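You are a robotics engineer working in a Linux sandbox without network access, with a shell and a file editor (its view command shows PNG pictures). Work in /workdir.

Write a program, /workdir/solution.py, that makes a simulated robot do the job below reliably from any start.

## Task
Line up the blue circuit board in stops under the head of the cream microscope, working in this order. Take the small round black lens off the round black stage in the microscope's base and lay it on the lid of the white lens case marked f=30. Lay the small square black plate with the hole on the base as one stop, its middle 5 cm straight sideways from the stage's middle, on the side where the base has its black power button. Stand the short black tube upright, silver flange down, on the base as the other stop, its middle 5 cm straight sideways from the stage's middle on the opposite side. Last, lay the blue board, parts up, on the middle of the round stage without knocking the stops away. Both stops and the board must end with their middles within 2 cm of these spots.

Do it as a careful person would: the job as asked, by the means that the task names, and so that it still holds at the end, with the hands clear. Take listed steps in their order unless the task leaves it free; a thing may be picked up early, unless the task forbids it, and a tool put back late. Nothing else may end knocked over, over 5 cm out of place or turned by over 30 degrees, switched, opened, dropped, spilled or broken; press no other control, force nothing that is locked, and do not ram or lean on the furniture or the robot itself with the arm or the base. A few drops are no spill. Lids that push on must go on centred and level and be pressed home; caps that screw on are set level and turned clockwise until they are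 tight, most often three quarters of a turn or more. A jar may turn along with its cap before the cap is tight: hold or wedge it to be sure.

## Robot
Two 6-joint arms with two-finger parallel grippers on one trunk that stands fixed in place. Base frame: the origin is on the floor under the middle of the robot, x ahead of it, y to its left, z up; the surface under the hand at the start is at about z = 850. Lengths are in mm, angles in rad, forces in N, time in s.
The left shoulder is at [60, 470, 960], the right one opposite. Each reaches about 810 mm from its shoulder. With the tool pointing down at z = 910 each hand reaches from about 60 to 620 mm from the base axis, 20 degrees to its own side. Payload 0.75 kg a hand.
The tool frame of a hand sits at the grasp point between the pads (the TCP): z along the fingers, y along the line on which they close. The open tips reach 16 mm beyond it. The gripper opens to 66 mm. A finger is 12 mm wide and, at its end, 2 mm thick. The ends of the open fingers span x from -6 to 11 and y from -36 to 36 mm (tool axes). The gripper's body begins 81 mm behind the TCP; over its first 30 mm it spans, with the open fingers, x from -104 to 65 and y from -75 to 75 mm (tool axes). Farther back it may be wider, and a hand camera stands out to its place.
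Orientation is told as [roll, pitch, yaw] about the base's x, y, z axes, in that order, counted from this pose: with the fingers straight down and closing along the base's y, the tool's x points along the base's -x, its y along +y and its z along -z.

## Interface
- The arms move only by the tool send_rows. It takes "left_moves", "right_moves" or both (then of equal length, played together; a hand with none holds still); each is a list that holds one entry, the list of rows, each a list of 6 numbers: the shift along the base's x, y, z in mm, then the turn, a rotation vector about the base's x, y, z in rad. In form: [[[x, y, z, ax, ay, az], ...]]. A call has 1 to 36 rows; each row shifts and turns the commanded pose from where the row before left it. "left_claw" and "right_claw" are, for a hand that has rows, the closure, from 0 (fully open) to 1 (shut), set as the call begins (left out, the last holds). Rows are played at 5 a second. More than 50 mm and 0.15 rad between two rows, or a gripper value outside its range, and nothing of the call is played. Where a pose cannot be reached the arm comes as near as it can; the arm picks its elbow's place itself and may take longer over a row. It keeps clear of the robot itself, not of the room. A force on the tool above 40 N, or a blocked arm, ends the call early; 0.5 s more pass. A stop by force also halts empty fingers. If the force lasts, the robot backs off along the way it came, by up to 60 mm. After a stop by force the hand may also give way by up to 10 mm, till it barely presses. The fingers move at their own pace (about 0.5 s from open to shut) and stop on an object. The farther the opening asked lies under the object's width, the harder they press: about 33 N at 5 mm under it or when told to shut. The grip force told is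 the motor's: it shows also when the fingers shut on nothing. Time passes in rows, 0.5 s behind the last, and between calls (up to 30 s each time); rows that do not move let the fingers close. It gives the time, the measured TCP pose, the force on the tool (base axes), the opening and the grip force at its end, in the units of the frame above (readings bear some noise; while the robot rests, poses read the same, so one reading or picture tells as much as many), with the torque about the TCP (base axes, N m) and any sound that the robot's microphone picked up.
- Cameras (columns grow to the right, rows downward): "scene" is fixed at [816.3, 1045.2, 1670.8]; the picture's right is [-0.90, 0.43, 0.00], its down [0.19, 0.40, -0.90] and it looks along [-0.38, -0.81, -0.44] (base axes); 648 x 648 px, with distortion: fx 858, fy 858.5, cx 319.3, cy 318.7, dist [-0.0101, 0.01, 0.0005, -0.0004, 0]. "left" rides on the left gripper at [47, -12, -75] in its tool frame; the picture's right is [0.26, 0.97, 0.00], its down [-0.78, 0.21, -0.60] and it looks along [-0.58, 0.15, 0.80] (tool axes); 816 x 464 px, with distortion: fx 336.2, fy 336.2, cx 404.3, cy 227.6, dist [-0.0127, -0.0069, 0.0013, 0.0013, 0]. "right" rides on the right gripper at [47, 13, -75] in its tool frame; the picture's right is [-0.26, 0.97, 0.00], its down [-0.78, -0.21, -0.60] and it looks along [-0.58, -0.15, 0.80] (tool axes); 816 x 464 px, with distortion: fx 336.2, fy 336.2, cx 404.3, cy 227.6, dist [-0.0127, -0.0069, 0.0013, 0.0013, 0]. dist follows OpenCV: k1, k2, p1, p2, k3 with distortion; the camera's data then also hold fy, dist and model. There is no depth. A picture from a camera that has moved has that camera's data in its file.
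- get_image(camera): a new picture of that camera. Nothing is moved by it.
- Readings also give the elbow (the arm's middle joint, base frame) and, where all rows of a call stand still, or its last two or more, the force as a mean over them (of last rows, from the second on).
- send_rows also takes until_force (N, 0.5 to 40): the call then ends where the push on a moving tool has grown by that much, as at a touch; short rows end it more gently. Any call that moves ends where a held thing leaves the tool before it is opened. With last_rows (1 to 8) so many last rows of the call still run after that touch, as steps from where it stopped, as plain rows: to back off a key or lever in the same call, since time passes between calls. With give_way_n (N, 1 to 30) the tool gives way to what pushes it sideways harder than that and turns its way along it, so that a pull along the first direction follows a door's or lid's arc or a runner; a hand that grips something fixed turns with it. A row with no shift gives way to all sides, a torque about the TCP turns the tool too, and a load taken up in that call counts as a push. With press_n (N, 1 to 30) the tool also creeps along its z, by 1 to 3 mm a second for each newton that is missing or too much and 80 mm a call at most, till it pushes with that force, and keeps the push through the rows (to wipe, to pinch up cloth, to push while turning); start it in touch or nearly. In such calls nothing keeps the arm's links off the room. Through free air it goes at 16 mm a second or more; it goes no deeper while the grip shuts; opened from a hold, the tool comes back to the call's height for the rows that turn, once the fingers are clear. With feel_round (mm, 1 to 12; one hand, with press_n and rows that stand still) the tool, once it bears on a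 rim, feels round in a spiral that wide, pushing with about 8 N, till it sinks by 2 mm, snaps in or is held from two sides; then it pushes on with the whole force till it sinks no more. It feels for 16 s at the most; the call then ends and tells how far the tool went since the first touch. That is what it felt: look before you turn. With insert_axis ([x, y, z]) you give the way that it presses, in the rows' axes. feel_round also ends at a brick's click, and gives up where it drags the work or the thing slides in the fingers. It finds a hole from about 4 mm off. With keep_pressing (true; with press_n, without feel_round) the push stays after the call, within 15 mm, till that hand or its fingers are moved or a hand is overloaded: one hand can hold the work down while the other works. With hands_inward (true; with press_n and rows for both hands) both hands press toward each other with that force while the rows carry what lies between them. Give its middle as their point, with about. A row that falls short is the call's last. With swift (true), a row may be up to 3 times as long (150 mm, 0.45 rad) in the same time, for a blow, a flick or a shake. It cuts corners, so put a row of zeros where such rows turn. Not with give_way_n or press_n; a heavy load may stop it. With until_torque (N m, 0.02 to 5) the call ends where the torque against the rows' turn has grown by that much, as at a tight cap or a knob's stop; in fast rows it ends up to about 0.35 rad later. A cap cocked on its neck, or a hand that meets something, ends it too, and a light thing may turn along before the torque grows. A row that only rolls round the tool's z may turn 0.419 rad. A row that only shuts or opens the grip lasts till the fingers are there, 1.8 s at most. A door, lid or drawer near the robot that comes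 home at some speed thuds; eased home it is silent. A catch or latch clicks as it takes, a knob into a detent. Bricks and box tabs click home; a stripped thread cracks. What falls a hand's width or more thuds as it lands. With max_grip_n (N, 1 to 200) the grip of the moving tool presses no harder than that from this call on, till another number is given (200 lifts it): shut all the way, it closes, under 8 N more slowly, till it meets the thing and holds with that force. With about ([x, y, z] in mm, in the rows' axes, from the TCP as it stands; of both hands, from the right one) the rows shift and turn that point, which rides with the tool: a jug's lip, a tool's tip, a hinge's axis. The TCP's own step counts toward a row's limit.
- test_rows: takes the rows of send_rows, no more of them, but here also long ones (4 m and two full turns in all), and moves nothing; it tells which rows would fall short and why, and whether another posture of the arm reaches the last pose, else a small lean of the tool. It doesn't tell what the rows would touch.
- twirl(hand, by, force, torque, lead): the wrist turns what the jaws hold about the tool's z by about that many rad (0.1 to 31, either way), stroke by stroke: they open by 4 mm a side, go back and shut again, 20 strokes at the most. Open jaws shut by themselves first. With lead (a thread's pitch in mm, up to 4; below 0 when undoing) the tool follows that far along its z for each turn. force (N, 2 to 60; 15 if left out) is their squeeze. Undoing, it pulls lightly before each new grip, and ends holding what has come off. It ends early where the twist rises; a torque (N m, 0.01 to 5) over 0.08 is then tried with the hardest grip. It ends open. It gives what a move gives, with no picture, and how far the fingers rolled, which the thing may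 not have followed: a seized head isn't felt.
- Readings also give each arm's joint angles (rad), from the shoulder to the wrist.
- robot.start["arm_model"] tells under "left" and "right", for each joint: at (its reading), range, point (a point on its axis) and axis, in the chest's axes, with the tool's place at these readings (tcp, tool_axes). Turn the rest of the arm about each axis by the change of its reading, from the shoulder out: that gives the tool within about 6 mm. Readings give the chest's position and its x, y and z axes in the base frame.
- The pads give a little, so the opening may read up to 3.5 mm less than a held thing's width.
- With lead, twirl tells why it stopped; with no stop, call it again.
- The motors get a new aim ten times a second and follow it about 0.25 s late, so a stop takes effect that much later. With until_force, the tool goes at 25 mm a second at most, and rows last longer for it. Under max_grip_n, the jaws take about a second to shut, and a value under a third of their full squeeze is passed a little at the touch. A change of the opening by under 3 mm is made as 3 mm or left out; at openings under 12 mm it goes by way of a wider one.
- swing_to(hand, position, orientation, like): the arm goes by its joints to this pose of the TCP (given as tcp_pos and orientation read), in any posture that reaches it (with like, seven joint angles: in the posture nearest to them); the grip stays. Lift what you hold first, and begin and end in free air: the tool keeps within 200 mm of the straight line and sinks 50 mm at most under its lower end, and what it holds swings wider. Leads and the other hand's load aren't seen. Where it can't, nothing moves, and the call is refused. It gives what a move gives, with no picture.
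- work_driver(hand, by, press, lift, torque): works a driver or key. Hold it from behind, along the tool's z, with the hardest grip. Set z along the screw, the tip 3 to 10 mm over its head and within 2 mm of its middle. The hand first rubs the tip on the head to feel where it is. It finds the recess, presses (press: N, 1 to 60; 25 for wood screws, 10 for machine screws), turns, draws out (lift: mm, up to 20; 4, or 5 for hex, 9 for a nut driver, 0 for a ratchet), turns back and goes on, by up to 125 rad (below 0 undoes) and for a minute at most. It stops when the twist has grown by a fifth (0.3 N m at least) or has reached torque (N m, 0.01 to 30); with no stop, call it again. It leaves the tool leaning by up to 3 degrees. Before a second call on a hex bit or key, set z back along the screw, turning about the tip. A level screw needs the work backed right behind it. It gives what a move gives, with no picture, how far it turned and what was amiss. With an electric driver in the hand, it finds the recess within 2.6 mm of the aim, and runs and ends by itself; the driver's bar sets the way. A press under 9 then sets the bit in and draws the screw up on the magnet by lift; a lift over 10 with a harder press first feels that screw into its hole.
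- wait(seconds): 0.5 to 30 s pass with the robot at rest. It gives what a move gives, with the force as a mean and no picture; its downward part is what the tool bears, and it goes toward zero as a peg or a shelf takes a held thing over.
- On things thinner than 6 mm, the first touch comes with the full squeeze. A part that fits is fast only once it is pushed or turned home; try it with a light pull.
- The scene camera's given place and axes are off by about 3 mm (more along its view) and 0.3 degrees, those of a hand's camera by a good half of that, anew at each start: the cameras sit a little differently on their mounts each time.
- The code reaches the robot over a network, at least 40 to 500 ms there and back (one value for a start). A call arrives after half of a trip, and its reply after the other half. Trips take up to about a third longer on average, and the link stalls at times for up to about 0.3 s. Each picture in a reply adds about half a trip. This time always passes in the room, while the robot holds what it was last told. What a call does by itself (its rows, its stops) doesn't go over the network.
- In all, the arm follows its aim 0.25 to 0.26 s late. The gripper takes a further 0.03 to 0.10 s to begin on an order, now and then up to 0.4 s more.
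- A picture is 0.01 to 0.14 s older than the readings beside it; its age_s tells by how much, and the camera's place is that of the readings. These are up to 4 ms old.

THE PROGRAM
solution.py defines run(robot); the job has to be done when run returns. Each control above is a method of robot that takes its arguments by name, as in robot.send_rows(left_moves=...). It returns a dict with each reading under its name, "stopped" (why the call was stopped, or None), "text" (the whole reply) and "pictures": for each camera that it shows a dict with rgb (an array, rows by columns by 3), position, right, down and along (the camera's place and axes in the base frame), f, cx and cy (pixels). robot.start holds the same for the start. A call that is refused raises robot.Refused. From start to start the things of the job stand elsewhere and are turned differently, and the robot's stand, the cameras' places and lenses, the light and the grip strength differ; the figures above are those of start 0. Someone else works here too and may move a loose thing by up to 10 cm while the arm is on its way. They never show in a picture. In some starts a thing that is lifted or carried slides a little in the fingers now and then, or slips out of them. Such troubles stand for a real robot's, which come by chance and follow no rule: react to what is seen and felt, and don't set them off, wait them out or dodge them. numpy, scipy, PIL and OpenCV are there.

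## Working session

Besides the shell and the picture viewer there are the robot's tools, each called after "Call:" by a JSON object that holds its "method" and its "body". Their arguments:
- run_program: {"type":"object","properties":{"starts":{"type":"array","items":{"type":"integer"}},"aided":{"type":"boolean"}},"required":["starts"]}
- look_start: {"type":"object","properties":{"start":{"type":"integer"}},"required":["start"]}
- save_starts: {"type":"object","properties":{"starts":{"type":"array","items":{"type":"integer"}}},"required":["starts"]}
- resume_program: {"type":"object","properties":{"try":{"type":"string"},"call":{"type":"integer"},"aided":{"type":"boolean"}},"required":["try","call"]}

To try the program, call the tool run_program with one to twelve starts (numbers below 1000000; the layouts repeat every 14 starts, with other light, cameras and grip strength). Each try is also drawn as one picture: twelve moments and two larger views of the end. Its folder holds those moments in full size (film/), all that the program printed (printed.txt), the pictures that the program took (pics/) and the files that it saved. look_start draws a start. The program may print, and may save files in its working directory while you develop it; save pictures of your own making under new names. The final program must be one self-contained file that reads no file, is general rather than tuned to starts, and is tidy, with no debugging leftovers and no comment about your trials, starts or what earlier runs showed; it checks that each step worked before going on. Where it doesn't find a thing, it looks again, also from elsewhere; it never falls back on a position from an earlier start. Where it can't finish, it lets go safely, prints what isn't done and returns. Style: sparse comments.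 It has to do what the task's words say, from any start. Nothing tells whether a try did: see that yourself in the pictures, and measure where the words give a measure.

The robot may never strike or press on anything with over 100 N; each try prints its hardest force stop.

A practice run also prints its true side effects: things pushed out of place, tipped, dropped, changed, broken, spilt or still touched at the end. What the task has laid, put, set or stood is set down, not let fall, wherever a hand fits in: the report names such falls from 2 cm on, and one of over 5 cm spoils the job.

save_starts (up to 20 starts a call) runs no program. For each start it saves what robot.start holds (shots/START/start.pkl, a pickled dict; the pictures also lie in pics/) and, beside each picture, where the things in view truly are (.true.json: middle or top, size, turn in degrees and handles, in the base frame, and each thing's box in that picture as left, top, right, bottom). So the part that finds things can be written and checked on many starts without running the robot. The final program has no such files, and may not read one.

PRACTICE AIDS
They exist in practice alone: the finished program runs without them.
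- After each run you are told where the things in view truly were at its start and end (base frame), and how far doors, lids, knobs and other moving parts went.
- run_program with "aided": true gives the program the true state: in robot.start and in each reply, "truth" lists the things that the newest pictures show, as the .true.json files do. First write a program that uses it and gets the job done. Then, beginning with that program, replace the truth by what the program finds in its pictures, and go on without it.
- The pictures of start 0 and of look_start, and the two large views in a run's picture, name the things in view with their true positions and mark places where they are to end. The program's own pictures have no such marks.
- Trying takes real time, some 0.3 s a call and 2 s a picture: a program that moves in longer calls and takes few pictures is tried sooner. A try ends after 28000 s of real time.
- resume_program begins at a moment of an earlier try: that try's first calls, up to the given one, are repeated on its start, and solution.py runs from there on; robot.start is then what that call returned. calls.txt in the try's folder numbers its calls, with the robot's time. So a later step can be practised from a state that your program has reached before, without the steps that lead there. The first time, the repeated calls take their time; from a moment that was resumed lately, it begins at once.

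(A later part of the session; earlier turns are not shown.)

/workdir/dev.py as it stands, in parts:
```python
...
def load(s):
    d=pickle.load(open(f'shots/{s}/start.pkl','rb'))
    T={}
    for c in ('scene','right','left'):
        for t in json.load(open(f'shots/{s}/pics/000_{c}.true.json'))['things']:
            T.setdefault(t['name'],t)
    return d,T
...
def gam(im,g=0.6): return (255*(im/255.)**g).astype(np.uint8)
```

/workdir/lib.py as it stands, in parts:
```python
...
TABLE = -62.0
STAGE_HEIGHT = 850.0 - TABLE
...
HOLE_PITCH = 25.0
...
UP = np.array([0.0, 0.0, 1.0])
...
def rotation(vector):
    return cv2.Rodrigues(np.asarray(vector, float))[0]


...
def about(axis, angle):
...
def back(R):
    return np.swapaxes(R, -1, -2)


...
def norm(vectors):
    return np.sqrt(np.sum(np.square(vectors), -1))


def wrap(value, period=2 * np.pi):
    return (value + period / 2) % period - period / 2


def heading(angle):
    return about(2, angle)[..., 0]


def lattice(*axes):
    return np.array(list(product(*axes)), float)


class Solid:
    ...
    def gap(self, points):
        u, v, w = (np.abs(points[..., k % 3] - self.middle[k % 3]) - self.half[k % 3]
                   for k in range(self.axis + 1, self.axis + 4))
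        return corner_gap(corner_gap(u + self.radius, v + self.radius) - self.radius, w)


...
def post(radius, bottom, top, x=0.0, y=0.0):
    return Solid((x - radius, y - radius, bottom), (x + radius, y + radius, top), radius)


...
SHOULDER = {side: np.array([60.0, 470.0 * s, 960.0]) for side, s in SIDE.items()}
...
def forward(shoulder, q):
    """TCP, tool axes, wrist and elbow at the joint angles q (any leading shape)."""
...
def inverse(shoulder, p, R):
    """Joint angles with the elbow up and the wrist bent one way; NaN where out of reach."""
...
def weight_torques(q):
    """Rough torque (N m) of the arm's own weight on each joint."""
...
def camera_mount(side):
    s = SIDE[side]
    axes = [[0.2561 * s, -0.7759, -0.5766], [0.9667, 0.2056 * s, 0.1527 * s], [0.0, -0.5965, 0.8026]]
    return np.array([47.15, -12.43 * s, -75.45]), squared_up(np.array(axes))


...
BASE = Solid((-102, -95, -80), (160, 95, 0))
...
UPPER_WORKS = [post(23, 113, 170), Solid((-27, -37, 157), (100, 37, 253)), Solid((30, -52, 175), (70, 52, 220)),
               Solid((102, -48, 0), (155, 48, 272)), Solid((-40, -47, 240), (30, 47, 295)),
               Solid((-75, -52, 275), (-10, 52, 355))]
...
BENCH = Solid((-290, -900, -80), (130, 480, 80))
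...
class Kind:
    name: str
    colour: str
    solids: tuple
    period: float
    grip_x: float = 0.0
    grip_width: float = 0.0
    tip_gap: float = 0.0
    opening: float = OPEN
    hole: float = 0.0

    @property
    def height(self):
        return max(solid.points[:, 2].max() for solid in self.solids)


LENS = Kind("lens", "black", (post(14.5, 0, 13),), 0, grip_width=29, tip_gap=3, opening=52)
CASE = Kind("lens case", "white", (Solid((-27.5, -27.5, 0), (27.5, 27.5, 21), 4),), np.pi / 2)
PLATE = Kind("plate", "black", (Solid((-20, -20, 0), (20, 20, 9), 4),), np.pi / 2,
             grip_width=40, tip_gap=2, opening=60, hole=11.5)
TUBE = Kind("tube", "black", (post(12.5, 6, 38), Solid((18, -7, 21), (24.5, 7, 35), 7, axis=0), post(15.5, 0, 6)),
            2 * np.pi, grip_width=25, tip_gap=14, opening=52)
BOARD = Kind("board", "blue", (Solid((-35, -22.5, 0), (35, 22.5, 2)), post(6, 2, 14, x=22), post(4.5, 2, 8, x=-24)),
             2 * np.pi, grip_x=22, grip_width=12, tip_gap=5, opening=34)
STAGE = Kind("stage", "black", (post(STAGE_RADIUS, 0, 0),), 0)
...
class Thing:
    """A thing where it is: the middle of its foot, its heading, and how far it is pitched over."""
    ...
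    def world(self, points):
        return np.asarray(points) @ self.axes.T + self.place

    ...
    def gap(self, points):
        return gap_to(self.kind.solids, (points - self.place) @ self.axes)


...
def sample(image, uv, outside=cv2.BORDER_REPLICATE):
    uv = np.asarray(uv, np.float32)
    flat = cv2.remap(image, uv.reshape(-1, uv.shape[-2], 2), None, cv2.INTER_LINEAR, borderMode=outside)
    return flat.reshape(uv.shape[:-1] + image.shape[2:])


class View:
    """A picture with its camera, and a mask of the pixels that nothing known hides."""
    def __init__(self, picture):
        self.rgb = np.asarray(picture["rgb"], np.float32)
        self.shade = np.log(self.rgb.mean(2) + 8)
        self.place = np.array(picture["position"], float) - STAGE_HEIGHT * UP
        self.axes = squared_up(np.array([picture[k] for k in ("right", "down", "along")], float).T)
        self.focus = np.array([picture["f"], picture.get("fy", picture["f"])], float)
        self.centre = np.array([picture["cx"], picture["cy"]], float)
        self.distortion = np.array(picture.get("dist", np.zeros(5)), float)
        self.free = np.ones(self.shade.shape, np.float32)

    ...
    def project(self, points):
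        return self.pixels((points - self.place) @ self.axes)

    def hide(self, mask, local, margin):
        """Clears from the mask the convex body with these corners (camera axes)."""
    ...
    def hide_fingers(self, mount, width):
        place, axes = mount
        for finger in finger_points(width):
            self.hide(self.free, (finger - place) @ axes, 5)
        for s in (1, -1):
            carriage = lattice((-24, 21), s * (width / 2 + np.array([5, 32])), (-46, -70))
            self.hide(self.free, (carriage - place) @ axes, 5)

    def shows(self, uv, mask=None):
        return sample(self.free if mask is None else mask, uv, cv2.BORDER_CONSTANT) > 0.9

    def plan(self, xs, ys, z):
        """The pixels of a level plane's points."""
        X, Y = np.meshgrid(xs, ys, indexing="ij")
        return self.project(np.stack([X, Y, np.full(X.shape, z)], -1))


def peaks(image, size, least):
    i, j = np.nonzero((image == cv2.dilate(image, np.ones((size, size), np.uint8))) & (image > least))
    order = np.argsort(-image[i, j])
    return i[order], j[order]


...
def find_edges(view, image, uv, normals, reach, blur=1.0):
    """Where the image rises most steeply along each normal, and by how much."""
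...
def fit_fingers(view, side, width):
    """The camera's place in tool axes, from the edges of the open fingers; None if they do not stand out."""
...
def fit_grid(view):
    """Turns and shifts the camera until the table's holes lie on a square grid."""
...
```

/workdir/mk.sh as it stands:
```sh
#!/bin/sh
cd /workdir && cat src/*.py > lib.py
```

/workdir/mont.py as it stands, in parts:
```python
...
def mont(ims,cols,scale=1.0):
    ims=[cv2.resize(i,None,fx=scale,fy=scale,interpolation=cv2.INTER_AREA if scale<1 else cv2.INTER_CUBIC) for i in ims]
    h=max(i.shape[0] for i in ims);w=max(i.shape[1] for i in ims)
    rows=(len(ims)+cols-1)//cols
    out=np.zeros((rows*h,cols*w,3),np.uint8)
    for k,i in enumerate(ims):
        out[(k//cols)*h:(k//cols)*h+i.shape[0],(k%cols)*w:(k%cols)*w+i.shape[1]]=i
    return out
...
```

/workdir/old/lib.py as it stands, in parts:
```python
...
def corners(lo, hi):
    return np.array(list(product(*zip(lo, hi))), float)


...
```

```bash
cd /workdir && python - <<'E'
s=open('src/c_room.py').read()
s=s.replace("""    hole: float = 0.0
""","""    hole: float = 0.0
    coloured: int = 1
""").replace("2 * np.pi, grip_width=25, tip_gap=14, opening=52)","2 * np.pi, grip_width=25, tip_gap=14, opening=52, coloured=2)")
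open('src/c_room.py','w').write(s)
s=open('src/d_view.py').read()
s=s.replace("""        self.shade = np.log(self.rgb.mean(2) + 8)
""","""        self.shade = np.log(self.rgb.mean(2) + 8)
        red, _, blue = np.moveaxis(np.log(cv2.GaussianBlur(self.rgb, (0, 0), 0.8) + 8), 2, 0)
        self.unlike = {"black": self.shade / 0.7, "blue": (red - blue) / 0.35, "white": (1.4 * red - 2 * blue) / 0.35}
""").replace("""    def shows(self""","""    def clear_of(self, bodies):
        mask = self.free.copy()
        for points in bodies:
            self.hide(mask, (points - self.place) @ self.axes, 2)
        return mask

    def shows(self""")
open('src/d_view.py','w').write(s)
E
cat > src/f_find.py <<'E'
def hull_of(view, points):
    """The corners of a convex body's outline, in space and in the picture."""
    uv = view.project(points).astype(np.float32)
    order = cv2.convexHull(uv, returnPoints=False)[:, 0]
    return points[order], uv[order]


def depth_inside(uv, hull):
    sides = np.roll(hull, -1, 0) - hull
    inward = sides[:, ::-1] * [-1, 1] / np.maximum(norm(sides), 1e-6)[:, None]
    return np.sum((uv[:, None] - hull) * inward, -1).min(1)


def trace(view, corners, hull):
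    """Points 3 mm apart along an outline, with their pixels and the outward normals there."""
    closed, sides = np.vstack([corners, corners[:1]]), np.roll(hull, -1, 0) - hull
    run = np.r_[0, np.cumsum(norm(sides))]
    spacing = 3 * view.focus[0] / norm(corners.mean(0) - view.place)
    at = np.arange(spacing / 2, max(run[-1], spacing), spacing)
    side = np.minimum(np.searchsorted(run, at) - 1, len(sides) - 1)
    points = np.stack([np.interp(at, run, c) for c in closed.T], 1)
    return points, view.project(points), sides[side, ::-1] * [1, -1] / np.maximum(norm(sides[side]), 1e-6)[:, None]


def outline(view, thing):
    """Where the thing's own colour ends as the view sees it: points in space, pixels and normals."""
    kind = thing.kind
    hulls = [hull_of(view, thing.world(solid.points)) for solid in kind.solids[:kind.coloured]]
    rims = [hull_of(view, thing.world(post(kind.hole, z, z).points)) for z in (0, kind.height) if kind.hole]
    parts = []
    for shapes, sign in ((hulls, 1), (rims, -1)):
        for shape in shapes:
            points, uv, normals = trace(view, *shape)
            keep = np.ones(len(uv), bool)
            for other in shapes:
                if other is not shape:
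                    keep &= sign * depth_inside(uv, other[1]) < (-0.5 if sign > 0 else 0.5)
            parts.append((points[keep], uv[keep], sign * normals[keep]))
    return [np.concatenate(a) for a in zip(*parts)]


def edge_support(view, image, mask, uv, normals, span):
    """How well each outline point parts the thing's colour from its ground (-0.5 to 1), and whether it shows."""
    outer, inner = uv + span * normals, uv - span * normals
    seen = view.shows(outer, mask) & view.shows(inner, mask)
    return np.clip(sample(image, outer) - sample(image, inner), -0.5, 1) * seen, seen


def blobs(view, image, mask, kind, middle, reach):
    """Places near the middle where a patch of the kind's size has its colour, the most marked first."""
    size = np.sqrt(np.prod(kind.solids[0].half[:2]))
    xs, ys = (np.arange(c - reach - 2 * size, c + reach + 2 * size, 3.0) for c in middle[:2])
    uv = view.plan(xs, ys, middle[2] + kind.solids[0].middle[2])
    flat, seen = sample(image, uv), view.shows(uv, mask).astype(np.float32)
    (inner, share), (outer, all_share) = ((cv2.GaussianBlur(flat * seen, (0, 0), s), cv2.GaussianBlur(seen, (0, 0), s))
                                          for s in (size / 5, size / 2))
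    contrast = np.where(share > 0.4, outer / (all_share + 1e-6) - inner / (share + 1e-6), 0)
    places = np.array([(xs[i], ys[j], middle[2]) for i, j in zip(*peaks(contrast, 7, 0.12))]).reshape(-1, 3)
    return places[(norm(places - middle) < reach + 8) & (BENCH.gap(places) < 25)]


def match(view, image, mask, kind, near, pitch):
    """The place and heading at which the outline has the most support, by trying those round a guess."""
    scale = view.focus[0] / norm(near - view.place)
    shifts = lattice(*[np.arange(-15, 16, 3.0)] * 2, [0])
    moved = view.project(near + shifts + kind.solids[0].middle) - view.project(near + kind.solids[0].middle)
    best = -np.inf, None
    for yaw in np.arange(0, max(kind.period, 0.1), np.pi / 12):
        _, uv, normals = outline(view, Thing(kind, near, yaw, pitch))
        support, seen = edge_support(view, image, mask, uv + moved[:, None], normals, max(3 * scale, 2))
        total = (support - 0.4 * seen).sum(1)
        if total.max() > best[0]:
            best = total.max(), Thing(kind, near + shifts[total.argmax()], yaw, pitch)
    return best[1]


def refine(view, image, mask, thing):
    scale = view.focus[0] / norm(thing.place - view.place)
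    for reach in (5, 3, 2):
        points, uv, normals = outline(view, thing)
        edges, rise = find_edges(view, image, uv, normals, max(reach * scale, 1.5))
        weight = np.clip(rise, 0, 1) * edge_support(view, image, mask, uv, normals, 2)[1]
        lever = points - thing.place

        def misfit(change):
            moved = view.project(thing.place + [change[0], change[1], 0] + lever @ about(2, change[2]).T)
            return np.r_[weight * np.sum((moved - edges) * normals, 1) / scale, change / [20, 20, 0.5]]

        dx, dy, turn = least_squares(misfit, np.zeros(3), loss="cauchy", f_scale=0.7).x
        thing = replace(thing, place=thing.place + [dx, dy, 0], yaw=thing.yaw + turn * bool(thing.kind.period))
    return thing


def likeness(view, image, mask, thing):
    """From 0 to 1: how surely the picture shows the thing there."""
    scale = view.focus[0] / norm(thing.place - view.place)
    _, uv, normals = outline(view, thing)
    support, seen = edge_support(view, image, mask, uv, normals, max(1.5 * scale, 1.8))
    if seen.mean() < 0.4:
        return 0.0
    spread = np.linalg.eigvalsh(normals[seen].T @ normals[seen] / len(normals))[0]
    return support[seen].mean() * min(1, 0.6 + 0.5 * seen.mean()) * min(1, spread / 0.15)


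def locate(view, kind, middle, reach, hidden_by, pitch=0.0):
    """The best match (likeness, thing) for a kind that stands level with the middle and within reach of it."""
    image, mask = view.unlike[kind.colour], view.clear_of(hidden_by)
    guesses = list(blobs(view, image, mask, kind, middle, reach)[:3 if reach < 150 else 6])
    if reach < 150:
        guesses = [middle] + [guess for guess in guesses if norm(guess - middle) > 9]
    found = [refine(view, image, mask, match(view, image, mask, kind, guess, pitch)) for guess in guesses]
    return max([(likeness(view, image, mask, thing), thing) for thing in found if norm(thing.place - middle) < reach],
               key=lambda pair: pair[0], default=(0.0, None))


E
cat > src/g_cal.py <<'E'
# ---------------------------------------------------------------- knowing and moving an arm

class Calibration:
    """The errors of an arm's readings, fitted to what its camera has seen of the holes and the stage."""

    SPREAD = np.r_[[0.05] * 6, 0, 0.002, 0.003, 0.02, 0.02, 0, [0.003] * 3, 20, 20, 2]

    def __init__(self, side, stage):
        self.side, self.mounts, self.records = side, [], []
        self.nominal_shoulder = SHOULDER[side] - stage - STAGE_HEIGHT * UP
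        self.errors = np.zeros(len(self.SPREAD))

    @property
    def mount(self):
        place, axes = camera_mount(self.side)
        return np.median(self.mounts, 0) if self.mounts else place, axes

    @property
    def shoulder(self):
        return self.nominal_shoulder + self.errors[15:]

    def correction(self, q):
        return self.errors[:6] + self.errors[6:12] * weight_torques(q)

    def camera(self, reading):
        return self.cameras(reading, weight_torques(reading), self.errors)

    def cameras(self, readings, torques, errors):
        p, R, _, _ = forward(self.nominal_shoulder + errors[15:], readings + errors[:6] + errors[6:12] * torques)
        place, axes = self.mount
        return p + R @ place, R @ axes @ rotation(errors[12:15])

    def learn(self, reading, grid, stage_ray):
        """Fits anew. The newest picture counts most; the holes' places count once the rest tells which is which."""
        self.records.append((reading, grid, stage_ray))
        readings, grids, rays = zip(*self.records)
        readings, torques = np.array(readings), weight_torques(np.array(readings))
        slack = 0.25 + 0.35 * np.minimum(np.arange(len(readings))[::-1], 5)
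        g, s = ([i for i, a in enumerate(seen) if a is not None] for seen in (grids, rays))
        grid_place = np.reshape([grids[i].place for i in g], (-1, 3))
        grid_axes = np.reshape([grids[i].axes for i in g], (-1, 3, 3))
        stage_rays = np.reshape([rays[i] for i in s], (-1, 3, 1))

        def whitening(doubt):
            return np.reshape([np.linalg.inv(np.linalg.cholesky(
                grids[i].spread + np.diag(np.square(slack[i] * np.r_[doubt, doubt, 1, [0.004] * 3]))))
                for i in g], (-1, 6, 6))

        def misfit(x, white):
            place, axes = self.cameras(readings, torques, x[:-2] * self.SPREAD)
            shift, turn = place[g] - grid_place - np.r_[x[-2:], 0], axes[g] @ back(grid_axes)
            turn = (turn - back(turn))[:, [2, 0, 1], [1, 2, 0]] / 2
            miss = np.c_[wrap(shift[:, :2], HOLE_PITCH), shift[:, 2], turn]
            d = (axes[s] @ stage_rays)[..., 0]
            off_stage = (place[s] - d * place[s, 2:] / d[:, 2:])[:, :2] / (slack[s, None] + 0.3)
            return np.r_[(white @ miss[..., None]).ravel(), off_stage.ravel(), x[:-2], x[-2:] / 1e3]

        x = np.r_[self.errors / np.maximum(self.SPREAD, 1e-9), 0, 0]
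        x = least_squares(misfit, x, args=(whitening(1e4),), loss="soft_l1", f_scale=3).x
        if g:
            shift = self.cameras(readings, torques, x[:-2] * self.SPREAD)[0][g] - grid_place
            x[-2:] = np.angle(np.exp(2j * np.pi * shift[:, :2] / HOLE_PITCH).sum(0)) * HOLE_PITCH / (2 * np.pi)
            x = least_squares(misfit, x, args=(whitening(1),), loss="soft_l1", f_scale=3).x
        self.errors = x[:-2] * self.SPREAD


E
./mk.sh
cat > t3.py <<'E'
from lib import *
from dev import load,mont,gam
import pickle,time,sys
np.set_printoptions(precision=1,suppress=True,linewidth=200)
NAME={LENS:'mounted lens',CASE:'lens case',PLATE:'cage plate',TUBE:'post holder',BOARD:'photodiode board'}
def truth(T,S):
    o={}
    for k,n in NAME.items():
        if n in T:
            t=T[n];y=np.radians(t['yaw']);p=np.r_[t['centre'][:2],t['foot_top_z'][0]]-S
            if k is TUBE:p=p-4.5*heading(y)
            o[k]=Thing(k,p,y)
    return o
def draw(im,v,t,col):
    _,uv,n=outline(v,t)
    for u in uv: cv2.circle(im,tuple(np.round(u*8).astype(int)),6,col,-1,cv2.LINE_AA,3)
if __name__=='__main__':
  for s in map(int,sys.argv[1:]):
    D=pickle.load(open(f'runs/004_start{s}/log.pkl','rb'));side=D['side'];S=D['S'];TT=truth(load(s)[1],S);cal=Calibration(side,np.r_[S[:2]+[9,-7],0]);co,cR=camera_mount(side);ims=[]
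    P=[b for b in D['log'] if 'pic' in b][::2]
    for b in P:
        t0=time.time();v=View(b['pic']);R=v.axes@cR.T;q=inverse(SHOULDER[side],v.place+912*UP-R@co,R)
        m=fit_fingers(v,side,65.9)
        if m is not None:cal.mounts.append(m)
        v.hide_fingers(cal.mount,66);v.place,v.axes=cal.camera(q);pred=v.place.copy();g=fit_grid(v)
        if g is not None: v.axes=g.axes;v.place=np.r_[v.place[:2],g.place[2]]
        up=[u.points for u in UPPER_WORKS]
        sc,st=locate(v,STAGE,np.zeros(3),60,up);ray=(st.place-v.place)@v.axes if sc>.5 else None
        t1=time.time();cal.learn(q,g,ray);v.place,v.axes=cal.camera(q);t2=time.time()
        o=f'{len(ims)} h{v.place[2]+62:.0f} jump{v.place-pred} st{sc:.2f}';im=gam(b['pic']['rgb'][...,::-1]).copy()
        for k,t in TT.items():
            sc,f=locate(v,k,np.zeros(3),30,up) if k is LENS else locate(v,k,np.r_[v.place[:2],TABLE],400,up+[BASE.points])
            vis=v.shows(v.project(t.points()),v.clear_of(up+[BASE.points]*(k is not LENS))).mean()
            if f is None: o+=f' | {k.name[-4:]} v{vis:.1f} -'*(vis>.3);continue
            e=norm(f.place-t.place)
            if vis>.3 or sc>.4:o+=f' | {k.name[-4:]} v{vis:.1f} s{sc:.2f} e{e:.1f}'+(f' y{np.degrees(wrap(f.yaw-t.yaw,k.period)):.0f}' if k.period and e<10 else '')
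            if sc>.4:draw(im,v,f,(0,255,0) if e<8 else (0,0,255))
        print(o);ims.append(im)
    print(t1-t0,t2-t1,time.time()-t2)
    cv2.imwrite('v/a.png',mont(ims[:12],3,.8))
E
python t3.py 12 6 7
```

```text
0 h229 jump[-3.3  3.3 -0.2] st0.00 | case v0.0 s0.43 e397.8 | late v0.0 s0.40 e309.1 | tube v1.0 s0.97 e16.0 | oard v1.0 s0.99 e16.1
1 h201 jump[ 6.1 -4.9  0.1] st0.00 | case v0.8 s0.64 e9.9 y0 | late v0.5 s0.85 e10.9 | tube v1.0 s0.86 e10.3 | oard v1.0 s0.72 e11.1
2 h197 jump[ 0.3 -0.1 -0. ] st0.00 | case v0.6 s0.83 e10.2 | late v1.0 s0.97 e10.5 | tube v0.0 s0.41 e294.9 | oard v0.0 s0.69 e410.7
3 h241 jump[-0.   0.3 -0.2] st0.00 | case v0.4 s0.45 e66.0 | late v0.8 s0.93 e10.5 | tube v1.0 s0.91 e9.7 y-4 | oard v1.0 s0.97 e9.9 y-180
4 h232 jump[-0.2 -0.2 -0.4] st0.00 | case v0.9 s1.00 e11.7 | late v1.0 s0.84 e10.9 | tube v0.0 s0.42 e197.9 | oard v0.0 s0.45 e411.6
5 h201 jump[10.2 -5.8  0.1] st0.75 | lens v0.7 s0.74 e1.2 | case v0.5 s0.92 e1.6 y0 | late v1.0 s0.85 e1.5 y0 | oard v0.0 s0.61 e402.4
6 h183 jump[ 0.7 -0.5  0.9] st0.00 | case v0.0 s0.53 e294.5 | tube v1.0 s0.91 e1.4 y-3 | oard v1.0 s0.96 e2.2 y-180
7 h242 jump[ 1.  -1.3 -0. ] st0.00 | lens v0.0 s0.49 e29.4 | case v0.0 s0.51 e93.9 | tube v1.0 s0.87 e2.9 y-0 | oard v0.5 s0.51 e324.9
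8 h171 jump[ 0.1  0.5 -0.2] st0.00 | case v0.0 s0.54 e271.4 | tube v0.5 s0.74 e3.8 y-107 | oard v0.5 s0.88 e3.1 y-180
9 h204 jump[-1.2  0.1  0.4] st0.00 | case v0.0 s0.42 e647.4 | tube v1.0 s0.82 e1.8 y-0 | oard v1.0 s0.54 e332.2
10 h253 jump[ 0.2 -0.8 -0.2] st0.00 | case v0.2 s0.56 e396.2 | late v0.1 s0.46 e259.0 | oard v0.0 s0.53 e492.6
11 h201 jump[-0.1  0.3 -0.3] st0.00 | case v0.0 s0.44 e261.8 | late v0.6 s0.88 e1.4 y0 | tube v0.0 s0.49 e272.1 | oard v0.5 s0.49 e146.1
12 h208 jump[ 0.4  0.1 -0.6] st0.00 | case v0.9 s1.00 e1.7 y0 | tube v0.4 s0.45 e11.2 | oard v0.0 s0.53 e403.9
13 h162 jump[-0.5  0.6  1.1] st0.00 | case v1.0 s0.71 e1.8 y0 | late v0.8 s0.89 e1.0 y0 | oard v0.0 s0.67 e402.5
0.06136155128479004 0.03959798812866211 0.6719152927398682
0 h170 jump[2.1 1.4 2.1] st0.00 | case v0.5 s0.64 e9.1 y-0 | late v0.3 s0.25 e89.7 | oard v0.0 s0.59 e279.4
1 h198 jump[-3.6  6.9  1. ] st0.00 | case v0.5 s0.53 e286.5 | late v1.0 s0.96 e11.9 | tube v0.0 s0.44 e153.6 | oard v0.0 s0.48 e294.6
2 h245 jump[13.  -0.3  0.5] st0.95 | lens v1.0 s0.86 e0.6 | case v1.0 s1.00 e1.0 y-0 | tube v1.0 s0.92 e0.7 y-1 | oard v1.0 s0.55 e29.0
3 h234 jump[-0.9  0.3  0.3] st0.83 | lens v1.0 s0.97 e1.0 | tube v0.4 s0.00 e2.1 y-12 | oard v0.0 s0.42 e183.8
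4 h242 jump[ 0.4  0.2 -0.2] st0.00 | case v0.4 s0.64 e203.5 | late v1.0 s0.96 e0.7 y-2 | tube v0.0 s0.56 e332.6 | oard v0.0 s0.64 e296.8
5 h205 jump[ 0.9 -0.2 -0.9] st0.00 | case v0.7 s0.53 e201.1 | late v0.5 s0.78 e1.0 y2 | tube v0.1 s0.60 e167.9 | oard v0.0 s0.57 e487.6
6 h175 jump[ 0.7 -0.3  0.1] st0.00 | case v0.5 s0.69 e14.2 | oard v0.0 s0.45 e319.7
7 h215 jump[-0.1  0.1 -0.1] st0.00 | case v0.8 s0.74 e9.6 y-0 | late v1.0 s0.84 e2.0 y-0 | oard v0.0 s0.58 e539.1
8 h220 jump[ 0.4 -0.   0.1] st0.00 | case v0.8 s0.58 e3.5 y0 | late v0.9 s0.92 e2.5 y0 | tube v0.0 s0.55 e153.9 | oard v0.0 s0.48 e339.3
9 h248 jump[-1.  -0.1  0.8] st0.00 | lens v0.9 s0.70 e1.0 | case v1.0 s1.00 e0.8 y-0 | late v0.8 s0.39 e151.9 | tube v1.0 s1.00 e1.5 y-0 | oard v1.0 s0.88 e1.2 y-180
10 h211 jump[-0.4 -0.1  0.9] st0.00 | case v0.0 s0.64 e284.7 | oard v1.0 s0.97 e1.8 y180
11 h212 jump[-0.6 -0.1  0.4] st0.00 | case v0.3 s0.80 e1.8 y-1 | late v0.4 s0.33 e87.4 | tube v1.0 s0.93 e1.2 y-1 | oard v0.9 s0.66 e302.2
12 h237 jump[ 0.6  0.6 -0.7] st0.00 | case v0.2 s0.53 e86.2 | late v1.0 s0.88 e1.3 y-0 | oard v0.0 s0.52 e269.8
13 h189 jump[ 0.8  0.2 -0.1] st0.00 | case v0.2 s0.66 e204.2 | late v0.7 s0.87 e1.7 y-0 | tube v0.0 s0.53 e163.8 | oard v0.0 s0.62 e331.7
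0.06428956985473633 0.043055057525634766 0.6298859119415283
0 h206 jump[1.6 2.3 1.6] st0.00 | case v0.0 s0.58 e317.2 | late v0.6 s0.90 e11.8 | tube v0.0 s0.45 e116.5 | oard v0.0 s0.61 e374.7
1 h197 jump[-3.9 -1.6 -0. ] st0.00 | case v0.0 s0.56 e342.3 | oard v0.0 s0.46 e353.4
2 h211 jump[ 0.7 -0.8  0.2] st0.00 | case v0.2 s0.49 e140.3 | late v0.6 s0.94 e12.8 | tube v0.0 s0.42 e114.6 | oard v0.0 s0.44 e368.2
3 h243 jump[ 0.7  0.5 -0.8] st0.00 | case v0.2 s0.62 e123.9 | late v1.0 s0.96 e12.6 | tube v0.5 s0.78 e12.2 | oard v0.0 s0.56 e230.2
4 h247 jump[ 0.5 -0.2  0.8] st0.00 | case v1.0 s0.97 e11.4 | late v1.0 s0.99 e12.0 | tube v1.0 s0.86 e11.8 | oard v0.0 s0.54 e220.8
5 h176 jump[-0.6 -0.1  0.7] st0.00 | case v0.0 s0.45 e266.4 | late v1.0 s0.89 e12.1
6 h208 jump[ 0.6  0.1 -0.3] st0.00 | case v0.0 s0.44 e266.6 | late v1.0 s0.90 e11.9 | tube v1.0 s0.99 e12.2
7 h180 jump[ 9.6 -7.7 -0.1] st0.78 | lens v1.0 s0.84 e1.1
8 h226 jump[-0.2 -0.7 -0. ] st0.86 | lens v0.8 s0.70 e0.8 | case v0.0 s0.73 e425.2 | late v0.8 s0.88 e1.1 y0 | tube v0.0 s0.47 e108.4 | oard v1.0 s0.89 e1.9 y-180
9 h202 jump[-0.   0.  -0.3] st0.00 | case v0.5 s0.82 e1.0 y1 | late v1.0 s0.91 e1.0 y-0 | tube v0.8 s0.53 e18.1 | oard v0.0 s0.59 e460.5
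10 h195 jump[-0.1  0.1  0.3] st0.00 | case v0.0 s0.45 e113.2 | late v1.0 s0.89 e0.7 y0 | tube v1.0 s0.95 e0.8 y2
11 h233 jump[ 0.3 -0.3  0.3] st0.00 | case v0.8 s0.97 e0.6 y0 | late v0.5 s0.89 e0.9 y-0 | tube v0.0 s0.62 e104.9 | oard v0.0 s0.66 e446.0
12 h208 jump[-0.2  0.4  0.2] st0.00 | case v0.3 s0.49 e247.4 | late v0.8 s0.99 e0.9 y1 | tube v0.0 s0.45 e107.0 | oard v0.5 s0.72 e1.8 y180
13 h206 jump[-0.1  0.1  0.1] st0.00 | case v0.0 s0.49 e418.9 | late v1.0 s0.98 e0.8 y1 | tube v0.0 s0.47 e107.6 | oard v0.8 s0.83 e1.6 y-180
0.06715011596679688 0.03841590881347656 0.6488311290740967
```

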